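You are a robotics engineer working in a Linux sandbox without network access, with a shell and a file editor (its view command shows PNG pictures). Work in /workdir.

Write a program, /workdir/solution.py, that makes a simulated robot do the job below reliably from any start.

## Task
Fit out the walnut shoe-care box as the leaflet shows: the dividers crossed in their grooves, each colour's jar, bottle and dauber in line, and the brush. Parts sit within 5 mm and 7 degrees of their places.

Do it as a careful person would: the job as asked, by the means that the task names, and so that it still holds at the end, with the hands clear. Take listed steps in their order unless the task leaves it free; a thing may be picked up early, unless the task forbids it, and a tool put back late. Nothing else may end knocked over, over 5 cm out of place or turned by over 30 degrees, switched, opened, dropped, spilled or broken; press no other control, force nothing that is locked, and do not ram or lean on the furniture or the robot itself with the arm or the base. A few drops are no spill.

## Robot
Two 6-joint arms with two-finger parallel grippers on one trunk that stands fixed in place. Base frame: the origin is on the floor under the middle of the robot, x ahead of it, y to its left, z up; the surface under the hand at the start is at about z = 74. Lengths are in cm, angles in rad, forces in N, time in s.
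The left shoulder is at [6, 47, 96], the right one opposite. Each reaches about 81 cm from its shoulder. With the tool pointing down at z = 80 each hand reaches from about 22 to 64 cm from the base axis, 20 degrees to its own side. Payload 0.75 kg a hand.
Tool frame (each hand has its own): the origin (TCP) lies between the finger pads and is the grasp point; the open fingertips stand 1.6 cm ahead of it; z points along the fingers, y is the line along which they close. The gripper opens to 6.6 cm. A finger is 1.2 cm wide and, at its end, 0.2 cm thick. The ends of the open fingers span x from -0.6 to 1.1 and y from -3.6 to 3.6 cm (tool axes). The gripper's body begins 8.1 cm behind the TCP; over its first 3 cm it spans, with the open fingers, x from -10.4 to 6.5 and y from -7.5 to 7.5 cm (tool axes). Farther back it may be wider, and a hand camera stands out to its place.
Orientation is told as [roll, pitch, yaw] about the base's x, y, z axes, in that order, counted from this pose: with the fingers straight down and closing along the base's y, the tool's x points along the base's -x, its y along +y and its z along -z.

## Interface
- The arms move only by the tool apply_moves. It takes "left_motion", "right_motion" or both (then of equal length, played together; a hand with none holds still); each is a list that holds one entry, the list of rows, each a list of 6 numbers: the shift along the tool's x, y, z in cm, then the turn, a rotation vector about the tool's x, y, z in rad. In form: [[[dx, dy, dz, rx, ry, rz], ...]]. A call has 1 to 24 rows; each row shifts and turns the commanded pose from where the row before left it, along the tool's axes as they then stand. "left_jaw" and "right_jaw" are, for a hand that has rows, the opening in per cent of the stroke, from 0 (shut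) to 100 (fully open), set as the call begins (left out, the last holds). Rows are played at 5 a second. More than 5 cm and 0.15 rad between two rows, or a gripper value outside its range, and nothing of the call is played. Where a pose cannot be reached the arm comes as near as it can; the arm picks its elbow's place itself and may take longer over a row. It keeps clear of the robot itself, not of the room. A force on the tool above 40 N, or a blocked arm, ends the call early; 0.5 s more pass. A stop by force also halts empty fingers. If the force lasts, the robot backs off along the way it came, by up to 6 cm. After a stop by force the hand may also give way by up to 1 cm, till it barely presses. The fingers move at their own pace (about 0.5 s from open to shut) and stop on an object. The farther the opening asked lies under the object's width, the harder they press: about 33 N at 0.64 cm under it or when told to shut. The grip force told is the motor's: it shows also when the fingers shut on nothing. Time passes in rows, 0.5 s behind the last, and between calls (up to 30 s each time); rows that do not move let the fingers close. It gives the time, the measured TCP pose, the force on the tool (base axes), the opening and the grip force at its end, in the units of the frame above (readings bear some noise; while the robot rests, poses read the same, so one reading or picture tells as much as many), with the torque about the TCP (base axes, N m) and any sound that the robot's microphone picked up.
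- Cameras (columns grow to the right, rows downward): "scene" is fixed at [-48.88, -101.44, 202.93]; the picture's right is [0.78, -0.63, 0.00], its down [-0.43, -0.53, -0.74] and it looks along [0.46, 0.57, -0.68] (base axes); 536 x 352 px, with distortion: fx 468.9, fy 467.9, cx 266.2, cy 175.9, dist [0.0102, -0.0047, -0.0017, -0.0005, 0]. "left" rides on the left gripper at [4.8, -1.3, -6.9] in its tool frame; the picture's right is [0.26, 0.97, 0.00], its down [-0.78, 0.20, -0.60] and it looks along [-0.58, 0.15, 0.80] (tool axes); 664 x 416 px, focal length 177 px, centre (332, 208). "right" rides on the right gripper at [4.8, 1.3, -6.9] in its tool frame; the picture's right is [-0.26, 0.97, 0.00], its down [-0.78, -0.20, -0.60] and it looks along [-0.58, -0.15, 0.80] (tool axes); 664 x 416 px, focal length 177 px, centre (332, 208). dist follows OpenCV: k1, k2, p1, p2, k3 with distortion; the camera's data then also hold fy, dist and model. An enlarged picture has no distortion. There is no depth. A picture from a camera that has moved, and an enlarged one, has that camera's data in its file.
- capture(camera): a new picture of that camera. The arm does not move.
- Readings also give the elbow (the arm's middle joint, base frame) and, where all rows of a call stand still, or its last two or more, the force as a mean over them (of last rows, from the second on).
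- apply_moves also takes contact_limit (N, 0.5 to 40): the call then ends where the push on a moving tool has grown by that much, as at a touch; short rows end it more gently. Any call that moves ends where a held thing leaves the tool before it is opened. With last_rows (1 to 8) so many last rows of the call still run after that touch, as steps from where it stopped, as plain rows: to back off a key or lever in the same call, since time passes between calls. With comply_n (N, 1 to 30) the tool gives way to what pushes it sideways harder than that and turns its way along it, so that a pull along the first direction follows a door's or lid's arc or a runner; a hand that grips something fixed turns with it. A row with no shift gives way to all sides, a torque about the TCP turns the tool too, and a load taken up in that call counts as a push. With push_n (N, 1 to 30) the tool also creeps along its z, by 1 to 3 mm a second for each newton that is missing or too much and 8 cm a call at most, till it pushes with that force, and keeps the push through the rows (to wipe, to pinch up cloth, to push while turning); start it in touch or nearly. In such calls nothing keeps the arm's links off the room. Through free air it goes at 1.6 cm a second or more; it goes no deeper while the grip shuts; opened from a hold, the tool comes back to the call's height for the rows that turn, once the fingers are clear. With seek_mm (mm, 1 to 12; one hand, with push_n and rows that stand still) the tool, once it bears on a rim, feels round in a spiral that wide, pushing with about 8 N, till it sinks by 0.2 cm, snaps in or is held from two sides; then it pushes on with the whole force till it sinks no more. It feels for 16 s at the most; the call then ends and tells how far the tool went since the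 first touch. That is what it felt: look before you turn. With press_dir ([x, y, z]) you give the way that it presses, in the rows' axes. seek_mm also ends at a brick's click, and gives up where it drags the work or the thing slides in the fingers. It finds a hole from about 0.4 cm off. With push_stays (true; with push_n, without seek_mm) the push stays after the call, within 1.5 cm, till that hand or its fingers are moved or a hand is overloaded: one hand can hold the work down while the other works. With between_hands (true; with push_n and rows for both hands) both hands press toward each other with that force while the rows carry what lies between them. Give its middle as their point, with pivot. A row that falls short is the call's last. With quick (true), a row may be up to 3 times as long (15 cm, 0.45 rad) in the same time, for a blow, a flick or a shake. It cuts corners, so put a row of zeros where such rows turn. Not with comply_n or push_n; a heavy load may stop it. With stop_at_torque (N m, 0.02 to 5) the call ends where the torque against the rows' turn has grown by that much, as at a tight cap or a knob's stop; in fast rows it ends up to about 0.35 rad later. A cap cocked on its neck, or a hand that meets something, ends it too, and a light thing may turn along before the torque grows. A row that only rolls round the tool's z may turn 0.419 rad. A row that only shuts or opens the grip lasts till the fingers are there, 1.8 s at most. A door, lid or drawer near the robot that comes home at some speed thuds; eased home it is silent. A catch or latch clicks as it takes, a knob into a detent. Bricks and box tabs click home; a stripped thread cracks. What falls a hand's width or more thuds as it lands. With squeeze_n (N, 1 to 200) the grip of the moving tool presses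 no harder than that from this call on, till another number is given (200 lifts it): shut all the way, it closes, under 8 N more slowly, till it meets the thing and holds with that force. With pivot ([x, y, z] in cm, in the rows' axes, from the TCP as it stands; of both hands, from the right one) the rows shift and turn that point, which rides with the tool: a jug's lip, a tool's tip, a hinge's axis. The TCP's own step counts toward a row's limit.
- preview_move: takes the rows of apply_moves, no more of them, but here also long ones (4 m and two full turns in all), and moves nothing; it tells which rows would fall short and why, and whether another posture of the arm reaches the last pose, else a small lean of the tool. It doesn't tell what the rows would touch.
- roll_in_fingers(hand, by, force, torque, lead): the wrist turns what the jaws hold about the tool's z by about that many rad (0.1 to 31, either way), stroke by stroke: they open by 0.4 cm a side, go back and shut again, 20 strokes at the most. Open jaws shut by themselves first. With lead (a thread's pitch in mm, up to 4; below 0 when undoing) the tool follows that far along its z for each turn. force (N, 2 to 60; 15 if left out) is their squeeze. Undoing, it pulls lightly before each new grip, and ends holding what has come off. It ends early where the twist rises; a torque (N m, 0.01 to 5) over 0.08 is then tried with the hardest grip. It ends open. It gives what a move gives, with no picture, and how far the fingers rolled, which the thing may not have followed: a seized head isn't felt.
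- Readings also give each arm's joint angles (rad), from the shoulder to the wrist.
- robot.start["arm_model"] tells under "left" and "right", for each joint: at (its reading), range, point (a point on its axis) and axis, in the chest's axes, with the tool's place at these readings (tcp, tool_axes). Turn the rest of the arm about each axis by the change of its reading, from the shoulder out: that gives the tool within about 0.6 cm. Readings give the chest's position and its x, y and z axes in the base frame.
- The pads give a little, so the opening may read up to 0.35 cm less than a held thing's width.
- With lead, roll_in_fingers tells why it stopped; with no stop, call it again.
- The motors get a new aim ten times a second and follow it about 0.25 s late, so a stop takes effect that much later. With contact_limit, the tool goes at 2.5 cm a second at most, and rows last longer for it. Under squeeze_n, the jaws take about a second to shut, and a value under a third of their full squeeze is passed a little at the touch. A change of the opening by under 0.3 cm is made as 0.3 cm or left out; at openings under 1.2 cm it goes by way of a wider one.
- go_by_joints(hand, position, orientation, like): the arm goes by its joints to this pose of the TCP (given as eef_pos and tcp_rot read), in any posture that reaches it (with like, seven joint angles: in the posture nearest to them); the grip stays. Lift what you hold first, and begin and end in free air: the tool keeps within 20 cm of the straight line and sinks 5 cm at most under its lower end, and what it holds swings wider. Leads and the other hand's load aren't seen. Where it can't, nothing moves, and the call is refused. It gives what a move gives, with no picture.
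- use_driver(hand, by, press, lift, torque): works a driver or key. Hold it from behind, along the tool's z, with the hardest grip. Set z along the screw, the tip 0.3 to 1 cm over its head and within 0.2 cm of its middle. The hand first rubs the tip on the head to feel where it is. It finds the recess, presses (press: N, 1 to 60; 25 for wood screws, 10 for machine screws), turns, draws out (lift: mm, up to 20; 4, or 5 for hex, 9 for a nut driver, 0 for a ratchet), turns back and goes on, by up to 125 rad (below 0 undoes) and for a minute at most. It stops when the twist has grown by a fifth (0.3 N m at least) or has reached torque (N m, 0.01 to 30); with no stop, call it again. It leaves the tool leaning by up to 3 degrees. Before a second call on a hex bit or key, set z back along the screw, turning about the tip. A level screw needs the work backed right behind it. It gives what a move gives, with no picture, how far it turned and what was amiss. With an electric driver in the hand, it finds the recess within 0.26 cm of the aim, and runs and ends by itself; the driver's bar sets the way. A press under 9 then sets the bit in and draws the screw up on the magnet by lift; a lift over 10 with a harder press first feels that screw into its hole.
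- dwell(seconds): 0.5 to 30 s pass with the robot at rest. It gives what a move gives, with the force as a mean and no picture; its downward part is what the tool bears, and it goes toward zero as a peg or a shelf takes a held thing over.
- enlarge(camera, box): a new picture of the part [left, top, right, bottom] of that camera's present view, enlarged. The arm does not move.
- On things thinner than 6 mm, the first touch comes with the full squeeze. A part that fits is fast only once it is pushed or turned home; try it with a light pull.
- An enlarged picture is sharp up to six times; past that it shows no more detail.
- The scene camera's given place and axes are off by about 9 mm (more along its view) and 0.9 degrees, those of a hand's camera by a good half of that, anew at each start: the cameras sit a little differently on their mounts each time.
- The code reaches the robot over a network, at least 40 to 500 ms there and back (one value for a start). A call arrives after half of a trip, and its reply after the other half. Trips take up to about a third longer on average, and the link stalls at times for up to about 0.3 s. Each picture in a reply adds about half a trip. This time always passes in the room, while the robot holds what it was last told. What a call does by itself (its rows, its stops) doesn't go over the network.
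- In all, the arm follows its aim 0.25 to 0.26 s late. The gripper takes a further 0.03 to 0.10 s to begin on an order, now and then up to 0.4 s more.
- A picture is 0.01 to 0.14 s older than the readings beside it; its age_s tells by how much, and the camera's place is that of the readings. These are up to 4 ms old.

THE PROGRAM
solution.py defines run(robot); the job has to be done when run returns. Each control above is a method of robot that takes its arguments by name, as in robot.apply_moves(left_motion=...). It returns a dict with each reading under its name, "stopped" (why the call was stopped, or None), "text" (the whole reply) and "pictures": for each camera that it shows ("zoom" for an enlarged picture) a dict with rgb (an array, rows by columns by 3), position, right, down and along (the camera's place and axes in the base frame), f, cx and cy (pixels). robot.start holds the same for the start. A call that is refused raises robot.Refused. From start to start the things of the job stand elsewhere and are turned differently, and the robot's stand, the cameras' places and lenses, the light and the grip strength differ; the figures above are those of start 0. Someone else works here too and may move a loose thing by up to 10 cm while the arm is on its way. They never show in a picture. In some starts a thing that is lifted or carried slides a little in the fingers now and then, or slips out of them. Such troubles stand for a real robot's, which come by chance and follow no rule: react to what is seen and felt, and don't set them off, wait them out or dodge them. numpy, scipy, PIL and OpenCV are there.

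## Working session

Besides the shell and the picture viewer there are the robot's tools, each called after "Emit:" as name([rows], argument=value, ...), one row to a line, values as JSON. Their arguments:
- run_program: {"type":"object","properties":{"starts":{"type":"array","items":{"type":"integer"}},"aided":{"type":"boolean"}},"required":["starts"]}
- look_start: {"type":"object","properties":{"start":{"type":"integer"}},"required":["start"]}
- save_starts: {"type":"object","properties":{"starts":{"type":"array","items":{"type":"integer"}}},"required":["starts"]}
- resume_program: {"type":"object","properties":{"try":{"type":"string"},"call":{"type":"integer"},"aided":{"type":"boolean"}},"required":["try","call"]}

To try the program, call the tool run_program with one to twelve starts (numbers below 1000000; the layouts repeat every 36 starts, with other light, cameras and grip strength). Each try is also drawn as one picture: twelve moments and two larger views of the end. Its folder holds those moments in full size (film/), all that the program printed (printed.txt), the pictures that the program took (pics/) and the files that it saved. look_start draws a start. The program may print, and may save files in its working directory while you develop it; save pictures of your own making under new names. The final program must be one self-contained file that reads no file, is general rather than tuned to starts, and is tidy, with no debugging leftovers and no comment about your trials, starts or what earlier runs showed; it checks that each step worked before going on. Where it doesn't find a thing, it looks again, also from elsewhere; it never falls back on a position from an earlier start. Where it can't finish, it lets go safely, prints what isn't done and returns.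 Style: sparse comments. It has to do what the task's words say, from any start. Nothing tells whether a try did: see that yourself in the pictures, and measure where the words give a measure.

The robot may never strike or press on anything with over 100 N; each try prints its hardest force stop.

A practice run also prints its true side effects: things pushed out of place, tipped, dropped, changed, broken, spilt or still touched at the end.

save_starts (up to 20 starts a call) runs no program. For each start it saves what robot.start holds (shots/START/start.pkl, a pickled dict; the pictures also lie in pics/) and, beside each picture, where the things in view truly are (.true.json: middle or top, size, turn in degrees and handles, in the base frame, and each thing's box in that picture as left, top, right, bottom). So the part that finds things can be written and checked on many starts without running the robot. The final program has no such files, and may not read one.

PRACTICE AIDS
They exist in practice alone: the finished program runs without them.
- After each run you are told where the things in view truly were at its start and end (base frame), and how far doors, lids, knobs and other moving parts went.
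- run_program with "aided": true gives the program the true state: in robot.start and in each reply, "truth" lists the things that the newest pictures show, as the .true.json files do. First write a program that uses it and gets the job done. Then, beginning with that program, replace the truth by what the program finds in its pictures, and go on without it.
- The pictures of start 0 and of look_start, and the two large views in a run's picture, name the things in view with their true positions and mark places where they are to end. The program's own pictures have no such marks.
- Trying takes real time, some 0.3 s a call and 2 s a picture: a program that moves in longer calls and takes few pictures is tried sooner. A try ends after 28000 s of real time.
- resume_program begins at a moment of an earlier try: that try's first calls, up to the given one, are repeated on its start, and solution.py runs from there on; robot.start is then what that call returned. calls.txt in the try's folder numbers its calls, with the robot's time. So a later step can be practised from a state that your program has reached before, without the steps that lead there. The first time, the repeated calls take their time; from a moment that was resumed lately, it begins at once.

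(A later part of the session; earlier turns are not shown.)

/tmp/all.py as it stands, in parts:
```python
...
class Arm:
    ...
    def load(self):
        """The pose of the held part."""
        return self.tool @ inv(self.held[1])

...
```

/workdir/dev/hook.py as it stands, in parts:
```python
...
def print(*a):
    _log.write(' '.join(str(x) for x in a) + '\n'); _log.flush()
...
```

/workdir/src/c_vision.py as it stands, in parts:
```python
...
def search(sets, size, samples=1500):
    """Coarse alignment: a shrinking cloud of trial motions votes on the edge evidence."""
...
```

```bash
cd /workdir && cat src/f_bench.py src/g_plan.py
```

```text
# ---------------------------------------------------------------- the bench as the pictures show it

SURVEY = [((33, 8, 100), -10, 10), ((52, 8, 99), -25, 22), ((44, 14, 100), -65, 15),
          ((54, 36, 99), -45, 5), ((44, 30, 99), 15, 12), ((30, 30, 101), 0, 0)]
SEARCHES = 5
STOCK = [LONG] + [SHORT] * 3 + BOTTLES + JARS + DAUBERS + [BRUSH]


class Part:
    """A part's pose is kept in the box's frame while it is in the box, and is None while it is held or lost."""

    def __init__(self, kind):
        self.kind, self.T, self.boxed, self.seat = kind, None, False, None
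        self.last = np.array([45.0, 0.0, TABLE])
        self.searches, self.vain = SEARCHES, []  # where it was reached for in vain

    def doubt(self, T, fading):
        away = np.linalg.norm(np.array([self.last] + self.vain) - carry(T, self.kind.middle), axis=1)
        return fading * min(away[0], 25) + 0.12 * (away[1:] < 3.5).sum()


class Bench:
    def __init__(self, robot):
        self.arms = [Arm(robot, hand) for hand in HANDS]
        self.calibration = Calibration(self.arms)
        self.parts, self.racks = [Part(kind) for kind in STOCK], []
        self.ground = self.busy = None
        self.just_found = False

    @property
    def box(self):
        return self.calibration.box

    def where(self, part):
        return self.box @ part.T if part.boxed else part.T

    def put(self, part, T):
        local = inv(self.box) @ T
        part.boxed = bool((np.abs(carry(local, part.kind.middle)[:2]) < (7.6, 15.05)).all())
        part.T, part.last = local if part.boxed else T, carry(T, part.kind.middle)

    def things(self, without=None):
        """Shapes and poses of all that is known to stand on the table."""
        parts = [(p.kind.shape, self.where(p)) for p in self.parts if p.T is not None and p is not without]
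        return parts + self.racks + ([(BOX, self.box)] if self.calibration.place.any() else [])

    def room(self, poses, balls, without=None, more=()):
        """For each pose, the balls' least distance from known things, and their depth in what may be a thing."""
        X = carry(poses, balls[:, :3]).reshape(-1, 3)
        radii = np.tile(balls[:, 3], len(X) // len(balls))
        free = X[:, 2] - TABLE
        for shape, T in self.things(without) + list(more):
            local = carry(inv(T), X)
            near = np.flatnonzero((np.abs(local - shape.centre) < shape.extent + 3 + radii[:, None]).all(1))
            free[near] = np.minimum(free[near], shape.distance(local[near]))
        depth = (self.ground.height(X) if self.ground else 12) + TABLE + radii - X[:, 2]
        return (free - radii).reshape(-1, len(balls)).min(1), np.maximum(depth.reshape(-1, len(balls)).max(1), 0)

    def other(self, arm):
        return self.arms[arm is self.arms[0]]

    def company(self, arm):
        """The other hand and its load, as things."""
        other = self.other(arm)
        return [(GRIPPER, other.tool), (other.held[0].kind.shape, other.load)] if other.held else []

    def travel(self, arm, goal):
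        """Takes the arm to the goal's angles, as low over everything as is safe."""
        balls, start = arm.balls, arm.now
        line = arm.true_pose(np.linspace(start, goal, 2 + int(np.abs(goal - start).max() / 0.04)))
        heights, routes = line[:, 2, 3].copy(), []
        apart = np.linalg.norm(line[:, None, :2, 3] - line[[0, -1], :2, 3], axis=2)
        excused = np.maximum(self.room(line[[0, -1]], balls)[1] - 0.4 * apart, 0).max(1)
        for rise in np.arange(0, 22, 1.5):
            line[:, 2, 3] = np.maximum(heights, min(heights[0], heights[-1]) + rise)
            path = arm.angles(line)[0]
            free, depth = self.room(arm.true_pose(path), balls, more=self.company(arm))
            lack = np.maximum(np.minimum(0.6 + 0.5 * apart.min(1), 3.0 if arm.held else 1.8) - free, 0).max()
            routes.append((30 * lack + 2 * np.maximum(depth - excused, 0).max() + rise, rise, path, line[:, 2, 3] - heights))
            if routes[-1][0] == rise:
                break
        _, _, path, raised = min(routes, key=lambda route: route[:2])
        if raised[0] > 1:
            arm.glide(arm.true_pose(path[0]), 3.0)
        if raised[-1] > 1:
            arm.follow(path[1:])
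            arm.glide(arm.true_pose(goal), 3.0)
        else:
            arm.follow(np.vstack([path[1:], goal]))

    def park(self, arm):
        goal = arm.angles(tool_pose((30, 42 * arm.side, 106), -0.2 * arm.side, 0.1))[0]
        if np.abs(arm.now - goal).max() > 0.15:
            self.travel(arm, goal)

    def call(self, arm):
        """Clears the table for this arm."""
        self.busy = self.other(arm)
        self.park(self.busy)
        self.busy = arm

    def shoot(self, arm):
        return Shot(arm, *arm.capture())

    def vantage(self, arm, target, distance, tried=(), along=None):
        """Angles from which the camera sees the target well, unlike those tried or along a line, and what they cost."""
        radial = heading(target - arm.links.shoulder)
        choices = itertools.product(np.radians(np.arange(-90, 91, 18)), np.radians(np.arange(-10, 51, 12)), (-0.8, 0, 0.8), (0, 5))
        T = np.array([tool_pose(target, radial + a, lean, roll) @ pose((-2.5, 0, -distance - more)) for a, lean, roll, more in choices])
        c, cost = arm.angles(T)[0], arm.strain(T) + 0.1 * (np.linalg.norm(T[:, :3, 3] - target, axis=1) - distance)
        free, depth = self.room(T, gripper_balls(arm.side, OPEN), more=self.company(arm))
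        cost += 10 * np.maximum(2.8 - free, 0) + depth
        eyes = (T @ arm.mount)[:, :3, 3]
        if along is not None:
            cost += 4 * np.maximum(0.6 - np.abs(unit(eyes - target) @ along), 0)
        for shape, where in self.things() + self.company(arm):
            back = inv(where)
            if shape.distance(carry(back, target)[None])[0] > 0.2:
                cost += 1.5 * shape.hides(np.tile(carry(back, target), (len(T), 1)), carry(back, eyes))
        for other in tried:
            cost += 4 * np.exp(-((c - other) ** 2).sum(1) / 0.8)
        return c[cost.argmin()], cost.min()

    def view(self, target, distance, shots=(), arms=None):
        """A picture of the target from a new side, by the arm that takes it most easily."""
        offers = []
        for arm in arms or self.arms:
            goal, cost = self.vantage(arm, np.array(target), distance, [s.angles for s in shots if s.arm is arm])
            offers.append((cost + (arm is not self.busy) + 99 * bool(arm.held), arm, goal))
        _, arm, goal = min(offers, key=lambda offer: offer[0])
        self.call(arm)
        arm.jaw = arm.jaw if arm.held else OPEN
        self.travel(arm, goal)
        return self.shoot(arm)

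    def watch(self, arm, target):
        """A picture by the free hand, which sees from the side how this one holds its part."""
        other = self.other(arm)
        self.travel(other, self.vantage(other, target, 13, along=arm.tool[:3, 1])[0])
        return self.shoot(other)

    def anchor(self, shot):
        """Ties a picture to the box, if it shows it."""
        appears = self.check_box(shot)
        shot.camera = self.box @ inv(appears) @ shot.camera
        return shot

    def blockers(self, shot, without=None):
        held = shot.arm.held
        own = [(held[0].kind.shape, shot.tool @ inv(held[1]))] if held and held[0] is not without else []
        return self.things(without) + own + self.company(shot.arm)

    def box_share(self, shot):
        return shot.sees(carry(self.box, grid((-7, 0, 7), (-14, -7, 0, 7, 14), [RIM]))).mean()

    def see_box(self, shot):
        """Refines the calibration by a picture. Gives the box's pose as it appears there, and whether the picture speaks against it."""
        if not self.box_share(shot):
            return None, False
        blockers = [(shape, T) for shape, T in self.blockers(shot) if shape is not BOX]
        freedom = self.calibration.freedom(shot)
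        found = fit([(shot, BOX, self.box)], freedom, blockers)
        print("   box fit", round(found.score, 2), round(found.weakest, 2), found.count, gap(self.box, found.motion @ self.box).round(3))  # dbg
        if found.weakest < 0.37 or found.count < 40:
            return None, found.count > 40 and found.weakest < (0.33 if found.count > 100 else 0.2)
        appears = inv(shot.camera) @ found.motion @ self.box
        self.calibration.update(shot, freedom, found)
        return shot.camera @ appears, False

    def check_box(self, shot):
        """The box's pose as a picture shows it, or as it is known where the picture can't tell."""
        appears, denied = self.see_box(shot)
        if denied and not self.just_found:
            raise BoxMoved("the box isn't where it was")
        return self.box if appears is None else appears

    def find_box(self, shots):
        chart = Chart(shots, (10, -46), (86, 44), 0.6)
        self.calibration.put_box(chart.peaks(BOX_PROBES, np.eye(4), np.radians(np.arange(0, 360, 8)), 1)[0][1])
        rough, guesses = self.box, []
        shots = sorted(shots, key=lambda s: -self.box_share(s) / np.linalg.norm(s.eye - rough[:3, 3]) ** 0.5)
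        for flip, along in itertools.product((np.eye(4), HALF_TURN), (-3, 3)):
            T = rough @ pose((0, along, 0)) @ flip
            fits = [fit([(s, BOX, T)], loose(rough[:3, 3], (1.5, 2, 1), (0.03, 0.03, 0.08))) for s in shots[:3]]
            guesses.append((np.mean([f.score for f in fits]), max(fits, key=lambda f: f.score).motion @ T))
        self.calibration.put_box(max(guesses, key=lambda guess: guess[0])[1], 1.5)
        return sum(self.see_box(s)[0] is not None for s in shots if self.box_share(s) > 0.3) > 1

    def plain(self, part, T, shot):
        """The share of a part at T that a picture would show."""
        size = part.kind.size
        X = carry(T, grid(*[(-a / 2.5, a / 2.5) for a in size[:2]], size[2] * np.array([0.4, 1])))
        seen = shot.sees(X)
        for shape, where in self.blockers(shot, part):
            seen &= ~shape.hides(carry(inv(where), X), carry(inv(where), shot.eye))
        return seen.mean()

    def measure(self, part, T, shots, shift=0.4, tilt=0.0):
        """Fits a part, near T, to the pictures that show it best."""
        kind = part.kind
        worth = [self.plain(part, T, shot) ** 2 / np.linalg.norm(shot.eye - T[:3, 3]) for shot in shots]
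        best = [shots[k] for n, k in enumerate(np.argsort(worth)[:-5:-1]) if n == 0 or worth[k] > 0.005]
        upright = T[2, 2] > 0.99
        turns = (tilt * (not (kind.flat and upright and tilt < 0.1)), tilt, 0 if kind.round and upright else shift / 8 + tilt)
        freedom = loose(carry(T, kind.middle), (shift, shift, 0.12 + 4 * tilt), turns, turn([0, 0, heading(T[:3, 0])]))
        found = fit([(shot, kind.shape, T) for shot in best], freedom, self.things(part))
        return found.score * min(1, found.count / 25), found.motion @ T

    def measure_either(self, part, T, shots, shift, tilt):
        """As measure, but a divider that doesn't stand is also tried with its edges swapped."""
        flips = [np.eye(4)] + [about(part.kind.middle, (np.pi, 0, 0))] * bool(part.kind.flat and T[2, 2] < 0.9)
        return max((self.measure(part, T @ flip, shots, shift, tilt) for flip in flips), key=lambda found: found[0])

    def crowded(self, part, T):
        X = carry(T, part.kind.balls[:, :3])
        things = [(shape, where) for shape, where in self.things(part) if shape is not part.kind.rack]
        return any((shape.distance(carry(inv(where), X)) < 0.7 * (shape is part.kind.shape)).mean() > 0.25 for shape, where in things)

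    def find(self, part, chart, rests, fading=0.0):
        """Looks for a part all over a chart. With fading, a sighting counts for less the farther it is from the last."""
        kind, guesses, best = part.kind, [], (0, 0, None)
        beyond = (np.abs(carry(inv(self.box), chart.floor)[..., :2]) - (7.6, 15.05)).max(-1)
        for rest in rests:
            allowed = beyond < kind.size.max() / 4 if rest.boxed else beyond > 0
            peaks = chart.peaks(rest.probes, rest.T, rest.yaws, 2 if rest.tilt else 14 if kind is SHORT else 5, allowed)
            guesses += [(likely - rest.tilt - part.doubt(T, fading), rest, T) for likely, T in peaks if likely > 0.4 and not self.crowded(part, T)]
        for likely, rest, T in sorted(guesses, key=lambda guess: -guess[0])[:3 + len(rests) // 2]:
            score, seen = self.measure_either(part, T, chart.views, 0.4 + 2 * rest.tilt, rest.tilt)
            if not self.crowded(part, seen):
                best = max(best, (likely + 1.5 * score, score, seen), key=lambda guess: guess[0])
        total, score, T = best
        print("   find", kind.name, len(rests), round(total, 2), round(score, 2), None if T is None else np.r_[carry(T, kind.middle), T[2, :3]].round(2))  # dbg
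        if total > kind.sure and score > 0.25:
            self.put(part, T)
        elif T is not None and not fading:
            part.last = carry(T, kind.middle)
        return part.T is not None

    def locate(self, part):
        """Looks for a part around where it was last, from more and more sides, then all over the table."""
        part.T, part.seat, shots = None, None, []
        part.searches -= 1
        centre = np.r_[part.last[:2], TABLE + 3]
        for reach in (0, 0, 0, 0, 9, 9, 9):
            angle = 2.1 * len(shots)
            shots.append(self.anchor(self.view(centre + reach * np.array([math.cos(angle), math.sin(angle), 0]), 22, shots)))
            if len(shots) > 2 and self.find(part, Chart(shots, centre[:2] - 21 - reach, centre[:2] + 21 + reach), part.kind.rests, 0.01):
                return True
        return self.find(part, Chart(shots + self.look_round()), part.kind.rests)

    def roll_call(self, shot, but=None):
        """Notes as lost the loose parts that a picture should show plainly and doesn't; tells whether all are there."""
        complete = True
        for part in self.parts:
            if part.T is not None and part.seat is None and part is not but:
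                T = self.where(part)
                near = np.linalg.norm(carry(T, part.kind.middle) - shot.eye) < 22
                if near and self.plain(part, T, shot) > 0.7 and self.measure(part, T, [shot], 0.3)[0] < 0.12:
                    print("   MISSING", part.kind.name, self.measure(part, T, [shot], 0.3)[0])  # dbg
                    part.T, complete = None, False
        return complete

    def relocate_box(self):
        centre, shots = self.box[:3, 3] + 3 * UP, []
        for _ in range(3):
            shots.append(self.view(centre, 26, shots))
        self.just_found = self.find_box(shots) or self.find_box(self.look_round())
        return self.just_found

    def look_round(self):
        shots = []
        for arm in self.arms:
            if arm.held:
                continue
            self.call(arm)
            arm.jaw, takes = OPEN, []
            for (x, y, z), azimuth, lean in SURVEY:
                self.travel(arm, arm.angles(tool_pose((x, y * arm.side, z), math.radians(azimuth) * arm.side, math.radians(lean)))[0])
                takes.append(arm.capture())
            if self.ground is None:
                learn_camera(arm, takes)
            shots += [Shot(arm, *take) for take in takes]
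        return shots

    def survey(self):
        shots = self.look_round()
        found = self.find_box(shots)
        for arm in self.arms[::-1]:
            near = []
            for offset in ((0, 0, 3), (0, 0, 3), (0, 0, 3), (10, 14 * arm.side, 3)):
                near.append(self.view(self.box[:3, 3] + offset, 20, near, [arm]))
                if self.box_share(near[-1]) > 0.3:
                    found = self.see_box(near[-1])[0] is not None
            shots += near
        if not found and not self.relocate_box():
            return False
        for shot in shots:
            shot.refresh()
        chart = Chart(shots)
        self.ground = Ground(chart, self.box)
        for part in self.parts:
            self.find(part, chart, part.kind.rests[:1])
        self.racks = [(p.kind.rack, shifted(p.T, (0, 0, TABLE - p.T[2, 3]))) for p in self.parts if p.T is not None and p.kind.rack]
        self.ground.explain(self.things())
        return True


# ---------------------------------------------------------------- planning

LIFT, STAGE = 4.4, 9.0  # how far a part is raised after a pick, and from how far a hand comes to take one over
HANDOVER = 12.0


class Seat:
    """A place for a part, in the box's frame if it lies in the box."""

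    def __init__(self, kind, T, boxed=True):
        self.kind, self.T, self.boxed = kind, T, boxed

    def offset(self, T):
        """How far a part's middle lies from its place, and by what angle it is turned out of it."""
        D = inv(self.T) @ T
        angle = math.atan2(np.linalg.norm(D[:2, 2]), D[2, 2])
        if not self.kind.round:
            angle = math.hypot(angle, math.atan2(D[1, 0], abs(D[0, 0])))
        return np.linalg.norm(carry(D, self.kind.middle) - self.kind.middle), angle

    def holds(self, T):
        shift, angle = self.offset(T)
        return shift < (0.42 if self.kind.size[1] > 3 else 0.32) and angle < 0.1


STEPS = [[Seat(LONG, planar(*CROSS, FLOOR, np.pi / 2))],
         [Seat(SHORT, planar(CROSS[0], y, FLOOR, 0)) for y in GROOVES],
         [Seat(kind, pose((JAR_ROW, y, FLOOR))) for kind, y in zip(JARS, COLUMNS)],
         [Seat(kind, pose((BOTTLE_ROW, y, FLOOR))) for kind, y in zip(BOTTLES, COLUMNS)],
         [Seat(kind, pose((HOLE_ROW, y, FLOOR))) for kind, y in zip(DAUBERS, COLUMNS)],
         [Seat(BRUSH, pose((0, BAY, FLOOR)))]]


class Leg:
    """One pick and one placing: the arm, its grasp in the part's frame, and the part's turns at both ends."""

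    def __init__(self, cost=np.inf, part=None, seat=None, arm=None, grips=None, grasp=None, turns=None):
        self.cost, self.part, self.seat, self.arm, self.grips, self.grasp, self.turns = cost, part, seat, arm, grips, grasp, turns
        self.relay = False


def cheapest(legs):
    return min(legs, key=lambda leg: leg.cost, default=Leg())


class Planner:
    """Chooses arms and grasps. A part gets to its seat at once, by way of a station, or from hand to hand."""

    def __init__(self, bench):
        self.bench, self.known = bench, {}
        self.failures, self.misses = [], collections.Counter()

    def costs(self, arm, part, T, grips, grasp=None, more=()):
        """The cost of holding the part at T, for each of its turns and grasps."""
        tools = T @ part.kind.turns[:, None] @ (grips.poses if grasp is None else grasp)
        cost = 0.7 * arm.strain(tools) + 0.3 * arm.strain(shifted(tools, LIFT * UP)) + 1.5 * (1 + tools[..., 2, 2])
        cost[(np.abs(tools[..., 2, 1]) > grips.slant) | (tools[..., 2, 2] > -0.4 + 0.2 * (grasp is not None))] = np.inf
        fair = np.isfinite(cost)
        if fair.any():
            balls = gripper_balls(arm.side, grips.gape)
            body = balls[:, 3] > 1.5
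            balls[~body, 3] *= 1 if grips is part.kind.grips else 0.5
            fingers, depth = self.bench.room(tools[fair], balls[~body], part, more)
            rest, deeper = self.bench.room(tools[fair], balls[body], part, more)
            cost[fair] += (8 * np.maximum(0.5 - fingers, 0) ** 2 + 2 * np.maximum(1.5 - rest, 0) ** 2 + 0.15 * np.maximum(depth, deeper)
                           + np.where((fingers < -0.15) | (rest < 0.1), np.inf, 0))
            for hand, tool in self.failures:
                if hand == arm.hand:
                    cost[fair] += 1.5 * np.exp(-((tools[fair] - tool) ** 2 * (20, 20, 20, 1)).sum((1, 2)) / 4)
        return cost

    def options(self, arm, part, T):
        key = arm.hand, id(part), T.tobytes()
            self.known[key] = self.costs(arm, part, T, part.kind.grips)

    def leg(self, part, source, seat):
        kind, legs = part.kind, []
        for arm in self.bench.arms:
            pick, place = self.options(arm, part, source), self.options(arm, part, self.bench.where(seat))
            cost = pick.min(0) + place.min(0) + kind.grips.awkward + 3 * self.misses[arm, seat]
            g = cost.argmin()
            legs.append(Leg(cost[g], part, seat, arm, kind.grips, kind.grips.poses[g], kind.turns[[pick[:, g].argmin(), place[:, g].argmin()]]))
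        return cheapest(legs)

    def lift(self, part):
        """The leg that takes up a part by a spare grasp, for the other hand."""
        kind, legs = part.kind, []
        for arm in self.bench.arms:
            cost = self.costs(arm, part, self.bench.where(part), kind.spare) + kind.spare.awkward + HANDOVER
            t, g = np.unravel_index(cost.argmin(), cost.shape)
            legs.append(Leg(cost[t, g], part, None, arm, kind.spare, kind.spare.poses[g], kind.turns[[t]]))
        return cheapest(legs)

    def stations(self, part):
        """Free places where the part can wait for another grasp."""
        bench, kind = self.bench, part.kind
        seats = STEPS[4] if kind in DAUBERS else STEPS[2] + STEPS[3] if kind.round else []
        seats = [s for s in seats if not bench.crowded(part, bench.where(s))]
        if kind in DAUBERS:
            return seats
        yaws = [0] if kind.round else np.arange(6) * np.pi / 6
        spots = np.array([planar(x, y, TABLE, yaw) for x, y, yaw in grid(np.arange(bench.ground.front, 60, 3.0), np.arange(-27, 28, 3.0), yaws)])
        spots = spots[bench.ground.bears(spots, kind.balls) & (bench.room(shifted(spots, 2 * UP), kind.balls, part)[0] > 1.5)]
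        reach = np.max([np.linalg.norm(spots[:, :3, 3] - arm.links.shoulder, axis=1) for arm in bench.arms], 0)
        return seats + [Seat(kind, T, False) for T in spots[np.argsort(reach, kind="stable")][:8 if kind.round else 30]]

    def by_way_of(self, part, station, goals):
        """What it costs to stop at a station, and to go on from there."""
        toll = 2.5 if part.kind in JARS + BOTTLES else 4.0
        return toll + cheapest(self.leg(part, self.bench.where(station), seat) for seat in goals).cost

    def plan(self, part, seat, direct=True):
        """The first leg of the easiest way to the seat."""
        source = self.bench.where(part)
        best = self.leg(part, source, seat) if direct else Leg()
        for station in self.stations(part) if best.cost > 4 else ():
            first = self.leg(part, source, station)
            if station is not seat and first.cost + 2.5 < best.cost:
                first.cost, first.relay = first.cost + self.by_way_of(part, station, [seat]), True
                best = cheapest([best, first])
        return cheapest([best, self.lift(part)]) if direct and best.cost > HANDOVER else best

    def onward(self, arm, seat):
        """The leg that takes the held part, as it sits in the fingers, to a seat."""
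        part, grasp = arm.held
        cost = self.costs(arm, part, self.bench.where(seat), arm.grips, grasp)[:, 0] + 3 * self.misses[arm, seat]
        return Leg(cost.min(), part, seat, arm, arm.grips, grasp, part.kind.turns[[0, cost.argmin()]])

    def meeting_poses(self, giver):
        """Poses of the held part between the arms, with what they cost the giver."""
        bench, (part, grasp) = self.bench, giver.held
        angles = grid(-giver.side * np.radians(np.arange(0, 121, 20)), np.radians(np.arange(0, 91, 15)), np.radians(np.arange(0, 360, 20)))
        tools = np.array([tool_pose((0, 0, 0), *a) for a in angles])
        tools = shifted(tools, -carry(tools @ inv(grasp), [part.kind.middle])[:, 0])
        tools = np.concatenate([shifted(tools, point) for point in grid((32, 40), [0], (TABLE + 15, TABLE + 22))])
        cost = giver.strain(tools) + giver.strain(backed(tools, 6)) + np.maximum(0.3 + giver.side * tools[:, 1, 2], 0) * 10
        tools, cost = tools[cost < 3], cost[cost < 3]
        free, depth = bench.room(tools, giver.balls)
        return tools @ inv(grasp), cost + 2 * np.maximum(3 - free, 0) + depth + 0.03 * (tools[:, 2, 3] - TABLE)

    def handover(self, giver, grips, onward):
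        """The leg in which the other hand takes the held part in the air, given what each of its grasps costs from then on."""
        bench, (part, grasp), taker = self.bench, giver.held, self.bench.other(giver)
        places, base = self.meeting_poses(giver)
        theirs, mine = gripper_balls(giver.side, giver.opening + 1.2), gripper_balls(taker.side, grips.gape)
        points, legs = carry(np.array([grasp, backed(grasp, 3)]), theirs[:, :3]), []
        for g, turned in grid(np.flatnonzero(np.isfinite(onward)), part.kind.turns[::1 + part.kind.round]):
            tool = turned @ grips.poses[g]
            own = carry(np.array([backed(tool, d) for d in (0, 2, 5)]), mine[:, :3])
            space = (np.linalg.norm(own[:, :, None, None] - points, axis=-1) - mine[:, 3, None, None] - theirs[:, 3]).min(axis=(0, 2, 3))
            tight = 3 * np.maximum(np.where(mine[:, 3] > 1.5, 2.5, 1.2) - space, 0).max() ** 2
            if space.min() > 0.4 and len(places):
                tools = places @ tool
                cost = base + taker.strain(tools) + taker.strain(backed(tools, STAGE)) + np.maximum(0.3 + taker.side * tools[:, 1, 2], 0) * 10
                few = np.argsort(cost)[:6]
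                free, depth = bench.room(tools[few], mine)
                cost = cost[few] + 2 * np.maximum(3 - free, 0) + depth + onward[g] + grips.awkward[g] + tight
                legs.append(Leg(cost.min(), part, Seat(part.kind, places[few[cost.argmin()]], False), taker, grips, grips.poses[g], [turned]))
        return cheapest(legs)

    def go_on(self, arm, goals, due):
        """The next leg for a held part. Its goals may be taken now only if they are due."""
        self.known, part, taker = {}, arm.held[0], self.bench.other(arm)
        kind, direct = part.kind, goals if due else []
        stops = [(seat, 0.0) for seat in direct] + [(s, self.by_way_of(part, s, goals)) for s in self.stations(part) if s not in direct]
        best = Leg()
        for seat, later in stops if arm.grips is kind.grips else ():
            leg = self.onward(arm, seat)
            leg.cost, leg.relay = leg.cost + min(later, 40), seat not in direct
            best = cheapest([best, leg])
        if best.cost > 25 and stops:
            onward = np.min([self.options(taker, part, self.bench.where(seat)).min(0) + later for seat, later in stops], 0)
            best = cheapest([best, self.handover(arm, kind.grips, onward + HANDOVER)])
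        return best if best.cost < 60 else self.handover(arm, kind.spare, np.zeros(len(kind.spare.poses)))

    def bars(self, seats, part):
        """Tells whether filling the seats would put a loose part out of the hands' reach."""
        bench, grips = self.bench, part.kind.grips
        if part.T is None or part.seat:
            return False
        coming = [(seat.kind.shape, bench.where(seat)) for seat in seats]
        now, later = (np.min([self.costs(arm, part, bench.where(part), grips, more=more) + grips.awkward for arm in bench.arms])
                      for more in ((), coming))
        return later > now + 2

    def next_leg(self, seats):
        """Among the open seats of a step, those whose parts have to change hands come first."""
        self.known = {}
        brush = self.bench.parts[-1]
        if seats[0].kind in DAUBERS and self.bars(seats, brush):
            leg = self.plan(brush, STEPS[-1][0], direct=False)
            if np.isfinite(leg.cost):
                return leg
        legs = [self.plan(part, seat) for seat in seats for part in self.bench.parts
                if part.kind is seat.kind and part.T is not None and part.seat is None]
        legs = [leg for leg in legs if np.isfinite(leg.cost)]
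        waiting = [leg for leg in legs if leg.part.boxed]
        relays = [leg for leg in legs if leg.relay]
        if seats[0].kind is SHORT or not legs:
            return min(waiting or legs, key=lambda leg: leg.cost, default=None)
        return max(waiting or relays or legs, key=lambda leg: leg.cost)
```

```bash
cd /workdir && cat src/h_job.py; cat dev/hook.py dev/main_exp.py dev/scenes.py dev/drop.py
```

```text
# ---------------------------------------------------------------- the job

def skew(grasp):
    """How far the fingers are canted against the faces of a brush or a divider."""
    return abs(grasp[1, 1] * grasp[2, 1])


class Job:
    def __init__(self, robot):
        self.bench = Bench(robot)
        self.planner = Planner(self.bench)
        self.checked, self.detours = [], 0

    def close_on(self, arm, leg, goal):
        arm.grip(0)
        print("   opening", arm.opening, gap(arm.tool, goal).round(3))  # dbg
        if not -0.45 < arm.opening - leg.grips.width < 0.25 + skew(leg.grasp):
            self.planner.failures.append((arm.hand, goal))
            raise Mishap("the fingers missed the %s" % leg.part.kind.name)

    def pick(self, leg):
        bench, arm, part, kind = self.bench, leg.arm, leg.part, leg.part.kind
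        bench.call(arm)
        arm.jaw, self.detours = OPEN, 0
        T = bench.where(part) @ leg.turns[0]
        tip = carry(T @ leg.grasp, (PAD, 0, TIP))[2]
        above = max(1.0, (carry(T, kind.balls[:, :3])[:, 2] + kind.balls[:, 3]).max() - tip) + 0.6
        bench.travel(arm, arm.angles(shifted(T @ leg.grasp, (above + 2.5) * UP))[0])
        shot = bench.shoot(arm)
        bench.check_box(shot)
        T = bench.where(part) @ leg.turns[0]
        score, seen = bench.measure_either(part, T, [shot], 0.3, 0.0 if T[2, 2] > 0.999 else 0.03)
        print("  pick", kind.name, arm.hand, "score", round(score, 2), "off", gap(T, seen).round(2), "lean", round(math.degrees(math.asin(leg.grasp[0, 2]))), "cost", round(leg.cost, 1), "relay" * leg.relay, "spare" * (leg.seat is None))  # dbg
        if score < 0.27:
            part.T = None
            raise Mishap("the %s isn't where it was" % kind.name)
        bench.put(part, seen)
        if not bench.roll_call(shot, part) or seen[:3, 2] @ T[:3, 2] < 0.9:
            raise Mishap("something has moved")
        goal = seen @ leg.grasp
        arm.jaw = min(OPEN, leg.grips.gape + 2.5 * skew(leg.grasp))
        goal = shifted(goal, max(0, TABLE + 0.05 - carry(goal, arm.balls[:, :3])[:, 2].min()) * UP)
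        arm.glide(shifted(goal, above * UP))
        arm.settle(goal, CONTACT, 0.15)
        arm.descend(goal, CONTACT)
        grasp = inv(seen) @ arm.tool
        print("   down", gap(arm.tool, goal).round(3))  # dbg
        self.close_on(arm, leg, goal)
        grasp = grasp @ pose((0, carry(inv(grasp), carry(leg.grasp, CONTACT))[1], 0))
        arm.held, arm.grips = (part, grasp), leg.grips
        part.T, part.searches, part.vain = None, SEARCHES, []
        arm.glide(shifted(arm.tool, LIFT * UP), 1.2, False)
        self.see_held(arm, bench.shoot(arm), trim=False)

    def hand_over(self, giver, leg):
        bench, taker, part = self.bench, leg.arm, leg.part
        bench.call(giver)
        bench.travel(giver, giver.angles(leg.seat.T @ giver.held[1])[0])
        self.see_held(giver, bench.shoot(giver))
        T = giver.load @ leg.turns[0]
        taker.jaw, bench.busy = OPEN, taker
        bench.travel(taker, taker.angles(backed(T @ leg.grasp, STAGE))[0])
        try:
            taker.jaw = leg.grips.gape
            for distance in (4.5, 2.0):
                taker.glide(backed(T @ leg.grasp, distance), 1.5)
                score, seen = bench.measure_either(part, T, [bench.shoot(taker)], 0.35, 0.03)
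                print("  take", part.kind.name, taker.hand, "score", round(score, 2), "off", gap(T, seen).round(2), "cost", round(leg.cost, 1))  # dbg
                if score < 0.25 or seen[:3, 2] @ T[:3, 2] < 0.9:
                    giver.held = part, giver.held[1] if score < 0.25 else inv(seen) @ giver.tool
                    raise Mishap("the %s isn't held as it seemed" % part.kind.name)
                T = seen
            taker.glide(T @ leg.grasp, 1.0)
            taker.settle(T @ leg.grasp, CONTACT)
            self.close_on(taker, leg, T @ leg.grasp)
        except Mishap:
            taker.grip(leg.grips.gape)
            taker.glide(backed(taker.tool, STAGE), 1.5, False)
            raise
        taker.held, taker.grips, giver.held = (part, leg.grasp), leg.grips, None
        giver.grip(min(OPEN, giver.opening + 1.2))
        giver.glide(backed(giver.tool, 6), 1.5, False)
        bench.call(taker)
        self.see_held(taker, bench.shoot(taker))

    def see_held(self, arm, shot, trim=True):
        """Measures how the part sits in the fingers, by a picture of either hand. Without trim, only a real slide counts."""
        (part, grasp), tool, T, own = arm.held, arm.tool, arm.load, shot.arm is arm
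        cant = 0.15 * skew(grasp) * (not part.kind.round)
        blockers, fits = self.bench.things() + [(GRIPPER, tool)] * (not own), []
        for scale in (1, 4):
            shifts, turns = (0.2 * scale, 0.05, 0.2 * scale), (0.015 + cant * scale, 0.04 * scale, 0.012)
            if not own:
                shifts, turns = (0.12, 0, 0.12), (0, 0.04 * scale, 0)
            freedom = loose(carry(tool, CONTACT), shifts, turns, tool[:3, :3])
            fits.append(fit([(shot, part.kind.shape, T)], freedom, blockers))
        slid = fits[1].score > fits[0].score + 0.05
        found = fits[int(slid)]
        print("   lifted" if not trim else "   held" if own else "   watched", [round(float(f.score), 2) for f in fits], found.count, gap(inv(tool) @ T, inv(tool) @ found.motion @ T).round(3))  # dbg
        if found.score > 0.2 and (trim or slid):
            arm.held = part, inv(found.motion @ T) @ tool

    def aim(self, leg, depth, watched):
        """Looks at the seat and at the part in the fingers, and hovers just over the seat. Gives the tool's pose that seats the part."""
        bench, arm = self.bench, leg.arm
        for _ in range(4):
            if watched:
                side = bench.watch(arm, arm.load[:3, 3] + UP)
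                box_there = bench.check_box(side)
            shot = bench.shoot(arm)
            self.see_held(arm, shot)
            box = bench.check_box(shot)
            if watched:
                side.camera = box @ inv(box_there) @ side.camera
                self.see_held(arm, side)
            if not bench.roll_call(shot) and not leg.seat.boxed:
                raise Mishap("something has moved")
            goal = (box @ leg.seat.T if leg.seat.boxed else leg.seat.T) @ leg.turns[1] @ arm.held[1]
            if np.linalg.norm(gap(arm.tool, goal)[3:]) < 0.1:
                arm.glide(shifted(goal, (depth + 0.5) * UP), 1.0)
                return goal
            self.approach(leg, depth)
        raise Mishap("the %s doesn't stay put in the fingers" % leg.part.kind.name)

    def approach(self, leg, depth):
        arm = leg.arm
        other = self.planner.onward(arm, leg.seat)
        if not np.isfinite(other.cost):
            raise Mishap("the %s can't be put down as it is held" % leg.part.kind.name)
        leg.turns = other.turns
        goal = self.bench.where(leg.seat) @ leg.turns[1] @ arm.held[1]
        self.bench.call(arm)
        self.bench.travel(arm, arm.angles(shifted(goal, (depth + 1.8) * UP))[0])

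    def work_in(self, arm, goal, start, end, rows, sway):
        """Lowers the part from one height over its seat to another, swaying it lightly so that it finds its way."""
        part, grasp = arm.held
        foot = inv(grasp)[:3, 3]
        axes = (goal @ inv(grasp))[:2, :2]
        light = arm.nimble(arm.angles(goal)[0], foot)
        sway = sway * np.array([1, 1, 0.0 if part.kind.round else 0.08])
        path = [arm.now]
        for k in range(1, rows + 1):
            wave = sway * np.sin(2 * np.pi * k / np.array([17, 7.3, 11.5])) * min(1, (rows - k) / 2)
            c = arm.angles(shifted(goal, (start + (end - start) * k / rows) * UP))[0]
            path.append(c + light @ np.r_[axes @ wave[:2], wave[2]])
        arm.track(np.array(path))
        print("   work", round(start, 1), round(end, 1), "left", round(arm.height(goal, CONTACT), 2), gap(arm.tool, goal).round(3))  # dbg
        return arm.height(goal, CONTACT)

    def insert(self, arm, goal, depth, attempt):
        """Works a divider or a dauber into its narrow seat, and tells whether it went home."""
        sway = (0.12, 0.18, 0.25)[attempt % 3]
        arm.settle(goal, inv(arm.held[1])[:3, 3], 0.06)
        print("   hover", gap(arm.tool, shifted(goal, (depth + 0.5) * UP)).round(3))  # dbg
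        if (self.work_in(arm, goal, depth + 0.3, depth - 0.6, 20, sway) > depth - 0.2
                or self.work_in(arm, goal, depth - 0.6, depth - 1.1, 14, sway) > depth - 0.6):
            return False
        left = self.work_in(arm, goal, depth - 1.1, -0.3, 18, 0.08)
        return left < 0.2 or left < 1.3 and self.work_in(arm, goal, -0.3, -0.7, 18, 0.15) < 0.2

    def lower(self, arm, goal, sway):
        arm.settle(goal, inv(arm.held[1])[:3, 3], 0.1)
        arm.glide(shifted(goal, -0.2 * UP), 0.8, False)
        print("   down", gap(arm.tool, goal).round(3))  # dbg
        return arm.height(goal, CONTACT) < 0.1 or self.work_in(arm, goal, -0.2, -0.6, 8, sway) < 1.0

    def place(self, leg):
        bench, arm, part, kind = self.bench, leg.arm, leg.part, leg.part.kind
        depth = RIM - FLOOR if leg.seat.boxed else 0.0
        self.approach(leg, depth)
        narrow = leg.seat.boxed and kind.size[1] < 3
        hidden = kind in DAUBERS and not -0.2 < -arm.held[1][2, 0] < 0.6
        for attempt in range(4):
            goal = self.aim(leg, depth, narrow and (hidden or attempt > 0))
            if self.insert(arm, goal, depth, attempt) if narrow else self.lower(arm, goal, 0.1 * leg.seat.boxed):
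                break
            arm.glide(shifted(goal, (depth + 1.8) * UP), 1.0, False)
            bench.calibration.unsettle(0.1, 0.005)
        else:
            self.planner.failures.append((arm.hand, goal))
            self.planner.misses[arm, leg.seat] += 1
            raise Mishap("the %s doesn't go down" % kind.name)
        bench.calibration.unsettle(0.05, 0.002)
        bench.put(part, bench.where(leg.seat) @ leg.turns[1])
        part.seat = None if leg.relay else leg.seat
        self.release(arm)
        shot, bench.just_found = bench.anchor(bench.shoot(arm)), False
        score, seen = bench.measure(part, bench.where(part), [shot], 0.25, 0.03)
        print("  placed", kind.name, round(score, 2), gap(bench.where(part), seen).round(3))  # dbg
        if score < 0.25:
            part.T = part.seat = None
        elif not leg.seat.boxed:
            bench.put(part, bench.measure(part, bench.where(part), [shot])[1])

    def release(self, arm):
        width, arm.held = arm.opening, None
        arm.grip(min(OPEN, width + 1.0))
        steps = np.array([shifted(arm.tool, rise * UP) for rise in np.arange(2.8, 7)])
        arm.glide(steps[np.minimum(self.bench.room(steps, gripper_balls(arm.side, OPEN))[0], 0.2).argmax()], 1.0, False)
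        arm.jaw = OPEN
        arm.glide(shifted(arm.tool, 2.4 * UP), 2.0)

    def inspect(self, parts):
        """Checks seated parts from several sides; one that is out of place is taken as loose again."""
        bench, shots = self.bench, []
        for _ in range(4):
            target = np.mean([bench.where(part)[:3, 3] for part in parts], 0)
            shots.append(bench.anchor(bench.view(target + 3 * UP, 16, shots)))
            if len(shots) > 1:
                found = [(part, *bench.measure(part, bench.where(part), shots, 0.2, 0.03)) for part in parts]
                for part, score, seen in found: print("  inspect", part.kind.name, round(score, 2), np.round(part.seat.offset(inv(bench.box) @ seen), 3))  # dbg
                found = [(part, score, seen) for part, score, seen in found if score < 0.3 or not part.seat.holds(inv(bench.box) @ seen)]
                parts = [part for part, _, _ in found]
                if not parts:
                    return True
        for part, score, seen in found:
            print("UNSEATED", part.kind.name)  # dbg
            bench.put(part, seen)
            part.seat, part.T = None, part.T if score >= 0.3 else None
        return False

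    def abandon(self, arm):
        """Lays the held part down on a free spot, whichever way up."""
        bench, part, balls = self.bench, arm.held[0], arm.balls
        height = TABLE + (balls[:, 2] + balls[:, 3]).max() + 0.1
        spots = grid(np.arange(bench.ground.front, 60, 3.0), np.arange(-36, 37, 3.0), np.arange(8) * np.pi / 4)
        tools = np.array([tool_pose((x, y, height), azimuth) for x, y, azimuth in spots])
        free, depth = bench.room(shifted(tools, 2 * UP), balls)
        goal = tools[(arm.strain(tools) + depth - 4 * free + 5 * ~bench.ground.bears(tools, balls[-len(part.kind.balls):])).argmin()]
        bench.call(arm)
        bench.travel(arm, arm.angles(shifted(goal, 2 * UP))[0])
        arm.glide(goal, 1.0, False)
        part.last = carry(arm.load, part.kind.middle)
        self.release(arm)

    def open_seats(self, step):
        return [seat for seat in step if not any(part.seat is seat for part in self.bench.parts)]

    def pass_on(self, arm, step):
        """Deals with a part that is in the hand with no leg under way."""
        part = arm.held[0]
        goals = [seat for seats in STEPS for seat in self.open_seats(seats) if seat.kind is part.kind]
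        self.detours += 1
        leg = self.planner.go_on(arm, goals, goals[0] in step) if self.detours < 7 else Leg()
        if not np.isfinite(leg.cost):
            print("ABANDON", part.kind.name)  # dbg
            self.abandon(arm)
        elif leg.arm is arm:
            self.place(leg)
        else:
            self.hand_over(arm, leg)

    def advance(self):
        """Takes the next step, and tells whether there was one left."""
        bench, planner = self.bench, self.planner
        step = next((step for step in STEPS if self.open_seats(step) or step not in self.checked), [])
        seats = self.open_seats(step)
        for arm in bench.arms:
            if arm.held:
                self.pass_on(arm, step)
                return True
        for part in bench.parts:
            if part.T is None and part.searches:
                bench.locate(part)
        if not step:
            return False
        if not seats:
            if self.inspect([part for part in bench.parts if part.seat in step or part.seat and part.kind.round and step is STEPS[-1]]):
                self.checked.append(step)
            return True
        leg = planner.next_leg(seats)
        if leg is None:
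            doubtful = [part for part in bench.parts if part.searches and not part.seat and any(part.kind is seat.kind for seat in seats)]
            for part in doubtful:
                part.T = None
            return bool(doubtful)
        try:
            self.pick(leg)
        except Mishap:
            leg.part.vain += [] if leg.arm.held else [leg.part.last]
            leg.part.T = leg.part.T if len(leg.part.vain) % 2 else None
            raise
        if leg.seat:
            self.place(leg)
        return True

    def recover(self, trouble):
        """Gets the busy arm clear, and finds out what the hands still hold."""
        bench, busy = self.bench, self.bench.busy
        for arm in bench.arms:
            if arm.held:
                held, part = arm.held, arm.held[0]
                part.last, arm.held = carry(arm.load, part.kind.middle), None
                arm.grip(0)
                arm.held = held if arm.opening > arm.grips.width - 0.45 else None
        if busy.held:
            busy.glide(shifted(busy.tool, max(1.0, TABLE + RIM + 2 - busy.load[2, 3]) * UP), 1.0, False)
        elif busy.jaw < OPEN:
            self.release(busy)
        elif isinstance(trouble, Stopped):
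            busy.glide(shifted(busy.tool, 3 * UP), 1.0, False)
        if isinstance(trouble, BoxMoved):
            bench.relocate_box()

    def run(self):
        bench, trouble = self.bench, None
        if not bench.survey():
            return
        for _ in range(90):
            try:
                if trouble:
                    self.recover(trouble)
                trouble = None
                if not self.advance():
                    break
            except Mishap as mishap:
                trouble = mishap
                print("MISHAP", trouble, "opening", bench.busy.opening, bench.busy.tool[:3, 3].round(1))  # dbg
        for arm in bench.arms:
            if arm.held:
                self.abandon(arm)
        for arm in bench.arms:
            bench.park(arm)
        missing = [seat.kind.name for step in STEPS for seat in self.open_seats(step)]
        print("Not in place: " + ", ".join(missing) if missing else "The box is fitted out.")


# ---- development hook
import pickle, sys, time, traceback
_log = open('log.txt', 'w')
def print(*a):
    _log.write(' '.join(str(x) for x in a) + '\n'); _log.flush()
class Recorder:
    def __init__(self, robot):
        self.robot, self.start, self.Refused, self.calls = robot, robot.start, robot.Refused, []
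        self.truth = {}
        self.keep(robot.start)
    def keep(self, r):
        for i, t in enumerate(r.get('truth', [])): self.truth[t['name']] = t
    def __getattr__(self, name):
        def call(**k):
            r = getattr(self.robot, name)(**k)
            slim = {a: b for a, b in r.items() if a != 'pictures'}
            slim['pictures'] = {c: dict(p, rgb=cv2.imencode('.jpg', p['rgb'], [cv2.IMWRITE_JPEG_QUALITY, 96, cv2.IMWRITE_JPEG_SAMPLING_FACTOR, cv2.IMWRITE_JPEG_SAMPLING_FACTOR_444])[1]) for c, p in r.get('pictures', {}).items()}
            self.calls.append((name, k, slim)); self.keep(r)
            if r.get('stopped'): print('   STOP', len(self.calls), r['stopped'])
            if name in ('capture', 'enlarge'):
                _pictures[0] += 1; print('   [call %d picture %d]' % (len(self.calls), _pictures[0]))
            return r
        return call
    def save(self, **more):
        pickle.dump(dict(start=self.start, calls=self.calls, fits=_fits, **more), open('rec.pkl', 'wb'))
_plain_fit, _fits = fit, {}
def fit(sights, freedom, blockers=(), coarse=True):
    found = _plain_fit(sights, freedom, blockers, coarse)
    for view, shape, T in sights:
        if hasattr(view, 'number') and view.number > 20:
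            U = found.motion @ T
            E = shape.edges(carry(inv(U), view.eye), U[2, :3])
            _fits.setdefault(view.number, []).append(view.project(carry(U, E[:, :3])).astype(np.float32))
    return found
_plain_init, _pictures = Shot.__init__, [0]
def _numbered(self, *a, **k):
    _plain_init(self, *a, **k); self.number = _pictures[0]
Shot.__init__ = _numbered
def run(robot):
    np.set_printoptions(suppress=True, linewidth=200)
    robot = Recorder(robot)
    try:
        Job(robot).run()
    except Exception:
        print(traceback.format_exc())
    robot.save()

SCENES = {1: ['short', 'dauber'], 2: ['bottle', 'dauber'], 36: ['brush'], 37: ['long', 'jar']}


# ---- practice only: lets go of a part so that it lands lying
import os, re
_number = int(re.findall(r'start(\d+)', os.getcwd())[-1]) if re.findall(r'start(\d+)', os.getcwd()) else -1
_todo = list(SCENES.get(_number, []))
print('cwd', os.getcwd(), _todo)
_plain_pick = Job.pick
def _pick(self, leg):
    _plain_pick(self, leg)
    name = leg.part.kind.name
    for word in _todo:
        if word in name:
            _todo.remove(word)
            arm, kind, bench = leg.arm, leg.part.kind, self.bench
            here = arm.load; best = None
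            for _ in range(400):
                a, r = RNG.uniform(0, 6.28), RNG.uniform(0, 9) if kind not in DAUBERS else RNG.uniform(1.2, 3)
                axis = here[:3, 0] * RNG.choice([-1, 1]) if not kind.round else np.array([np.cos(a * 7), np.sin(a * 7), 0])
                T = about(carry(here, kind.middle), axis * (0.25 if kind in DAUBERS else 1.0 if kind in JARS + [BRUSH] else 0.6), (r * np.cos(a), r * np.sin(a), 0)) @ arm.tool
                cost = arm.strain(T) + 0.1 * r - 2 * min(bench.room(shifted(T, -3 * UP)[None], arm.balls)[0][0], 2) + 9 * (not bench.ground.bears((T @ inv(arm.held[1]))[None], kind.balls)[0] and kind not in DAUBERS)
                if best is None or cost < best[0]: best = cost, T
            arm.glide(best[1], 1.0, False)
            print('DROP', name, carry(arm.load, kind.middle).round(1))
            arm.grip(OPEN)
    if arm_dropped(leg): raise Stopped('dropped')
def arm_dropped(leg): return leg.arm.jaw == OPEN
Job.pick = _pick
```

```bash
cd /workdir && ls runs | tail -30 && cat > t44.py <<'EOF'
import pickle,glob,re,collections,sys
import numpy as np
np.set_printoptions(suppress=True,linewidth=200,precision=3)
for f in sorted(glob.glob('runs/02[0-9]_*/rec.pkl')+glob.glob('runs/01[5-9]_*/rec.pkl')):
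    try: R=pickle.load(open(f,'rb'))
    except Exception as e: print(f,'ERR'); continue
    mx={'left':0,'right':0}; n=0
    for i,(name,k,r) in enumerate(R['calls']):
        t=r.get('text','')
        for h in mx:
            if h+'_joint angles' in r: mx[h]=max(mx[h],r[h+'_joint angles'][3])
        m=re.search(r'(left|right) hand out of reach[^\n]*',t)
        if m:
            n+=1
            if n<4: print('   ',f.split('/')[1],i+1,m.group(0)[:230],r[m.group(1)+'_joint angles'])
    print(f.split('/')[1],n,mx)
EOF
python3 t44.py 2>&1 | tail -90
```

```text
022_start7
023_start12
023_start13
023_start15
023_start16
023_start23
023_start26
023_start3
023_start7
024_start10
024_start15
024_start23
024_start27
024_start28
024_start29
024_start6
024_start7
025_start30
025_start31
026_start0
026_start30
026_start32
026_start33
026_start35
027_start0
027_start1
027_start2
027_start33
027_start36
027_start37
015_start0 0 {'left': 1.929, 'right': 1.534}
016_start1 0 {'left': 2.019, 'right': 2.105}
016_start10 0 {'left': 2.018, 'right': 2.019}
016_start11 0 {'left': 2.016, 'right': 2.018}
016_start12 0 {'left': 2.021, 'right': 2.056}
016_start2 0 {'left': 2.018, 'right': 2.054}
016_start3 0 {'left': 2.019, 'right': 2.018}
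016_start4 0 {'left': 2.016, 'right': 2.051}
016_start5 0 {'left': 2.018, 'right': 2.014}
016_start6 0 {'left': 2.019, 'right': 2.023}
016_start7 0 {'left': 2.021, 'right': 2.018}
016_start8 0 {'left': 2.021, 'right': 2.018}
016_start9 0 {'left': 2.014, 'right': 2.136}
017_start1 0 {'left': 2.019, 'right': 2.278}
018_start1 0 {'left': 2.023, 'right': 2.019}
018_start10 0 {'left': 2.014, 'right': 2.014}
018_start5 0 {'left': 2.016, 'right': 2.016}
018_start6 0 {'left': 2.016, 'right': 2.018}
019_start1 0 {'left': 2.473, 'right': 2.278}
019_start10 0 {'left': 2.016, 'right': 2.302}
019_start5 0 {'left': 2.255, 'right': 2.423}
019_start6 0 {'left': 2.138, 'right': 2.262}
020_start10 0 {'left': 2.019, 'right': 2.3}
020_start2 0 {'left': 2.026, 'right': 2.321}
020_start9 0 {'left': 2.023, 'right': 2.377}
021_start0 0 {'left': 2.178, 'right': 2.655}
021_start11 0 {'left': 2.431, 'right': 2.032}
021_start12 0 {'left': 2.292, 'right': 2.494}
021_start13 0 {'left': 2.021, 'right': 2.08}
021_start14 0 {'left': 2.028, 'right': 2.382}
021_start3 0 {'left': 2.253, 'right': 2.588}
021_start4 0 {'left': 2.128, 'right': 2.285}
021_start5 0 {'left': 2.255, 'right': 2.431}
021_start7 0 {'left': 2.121, 'right': 2.466}
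021_start8 0 {'left': 2.33, 'right': 2.063}
022_start12 0 {'left': 2.297, 'right': 2.496}
022_start13 0 {'left': 2.417, 'right': 2.077}
022_start15 0 {'left': 2.026, 'right': 2.018}
022_start16 0 {'left': 2.068, 'right': 2.152}
022_start17 0 {'left': 2.208, 'right': 2.185}
022_start19 0 {'left': 2.32, 'right': 2.025}
022_start20 0 {'left': 2.429, 'right': 2.44}
022_start23 0 {'left': 2.059, 'right': 2.032}
022_start3 0 {'left': 2.255, 'right': 2.26}
022_start7 0 {'left': 2.084, 'right': 2.466}
023_start12 0 {'left': 2.29, 'right': 2.494}
023_start13 0 {'left': 2.417, 'right': 2.077}
023_start15 0 {'left': 2.262, 'right': 2.021}
023_start16 0 {'left': 2.058, 'right': 2.117}
023_start23 0 {'left': 2.065, 'right': 2.026}
023_start26 0 {'left': 2.03, 'right': 2.086}
023_start3 0 {'left': 2.253, 'right': 2.59}
023_start7 0 {'left': 2.012, 'right': 2.016}
024_start10 0 {'left': 2.019, 'right': 2.295}
024_start15 0 {'left': 2.265, 'right': 2.023}
024_start23 0 {'left': 2.061, 'right': 2.021}
024_start27 0 {'left': 2.03, 'right': 2.525}
024_start28 0 {'left': 2.028, 'right': 2.274}
024_start29 0 {'left': 2.032, 'right': 2.363}
024_start6 0 {'left': 2.124, 'right': 2.267}
024_start7 0 {'left': 2.082, 'right': 2.468}
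025_start30 0 {'left': 2.019, 'right': 2.039}
025_start31 0 {'left': 2.232, 'right': 2.471}
026_start0 0 {'left': 2.026, 'right': 2.667}
026_start30 0 {'left': 2.032, 'right': 2.442}
026_start32 0 {'left': 2.112, 'right': 2.648}
026_start33 0 {'left': 2.185, 'right': 2.506}
026_start35 0 {'left': 2.185, 'right': 2.314}
027_start0 0 {'left': 2.178, 'right': 2.658}
027_start1 0 {'left': 2.32, 'right': 2.351}
027_start2 0 {'left': 2.332, 'right': 2.323}
    027_start33 131 right hand out of reach, approached as far as the arm can: row 4 (row 4: the arm would meet the robot's body; short by 0.5 cm and 0.0 rad) [1.14, 0.195, 0.0, 2.499, -1.262, 0.522, 2.265]
    027_start33 132 right hand out of reach, approached as far as the arm can: row 5 (row 5: the arm would meet the robot's body; short by 0.3 cm and 0.0 rad) [1.138, 0.197, 0.0, 2.496, -1.264, 0.522, 2.267]
027_start33 2 {'left': 2.023, 'right': 2.512}
027_start36 0 {'left': 2.173, 'right': 2.47}
027_start37 0 {'left': 2.028, 'right': 2.098}
```

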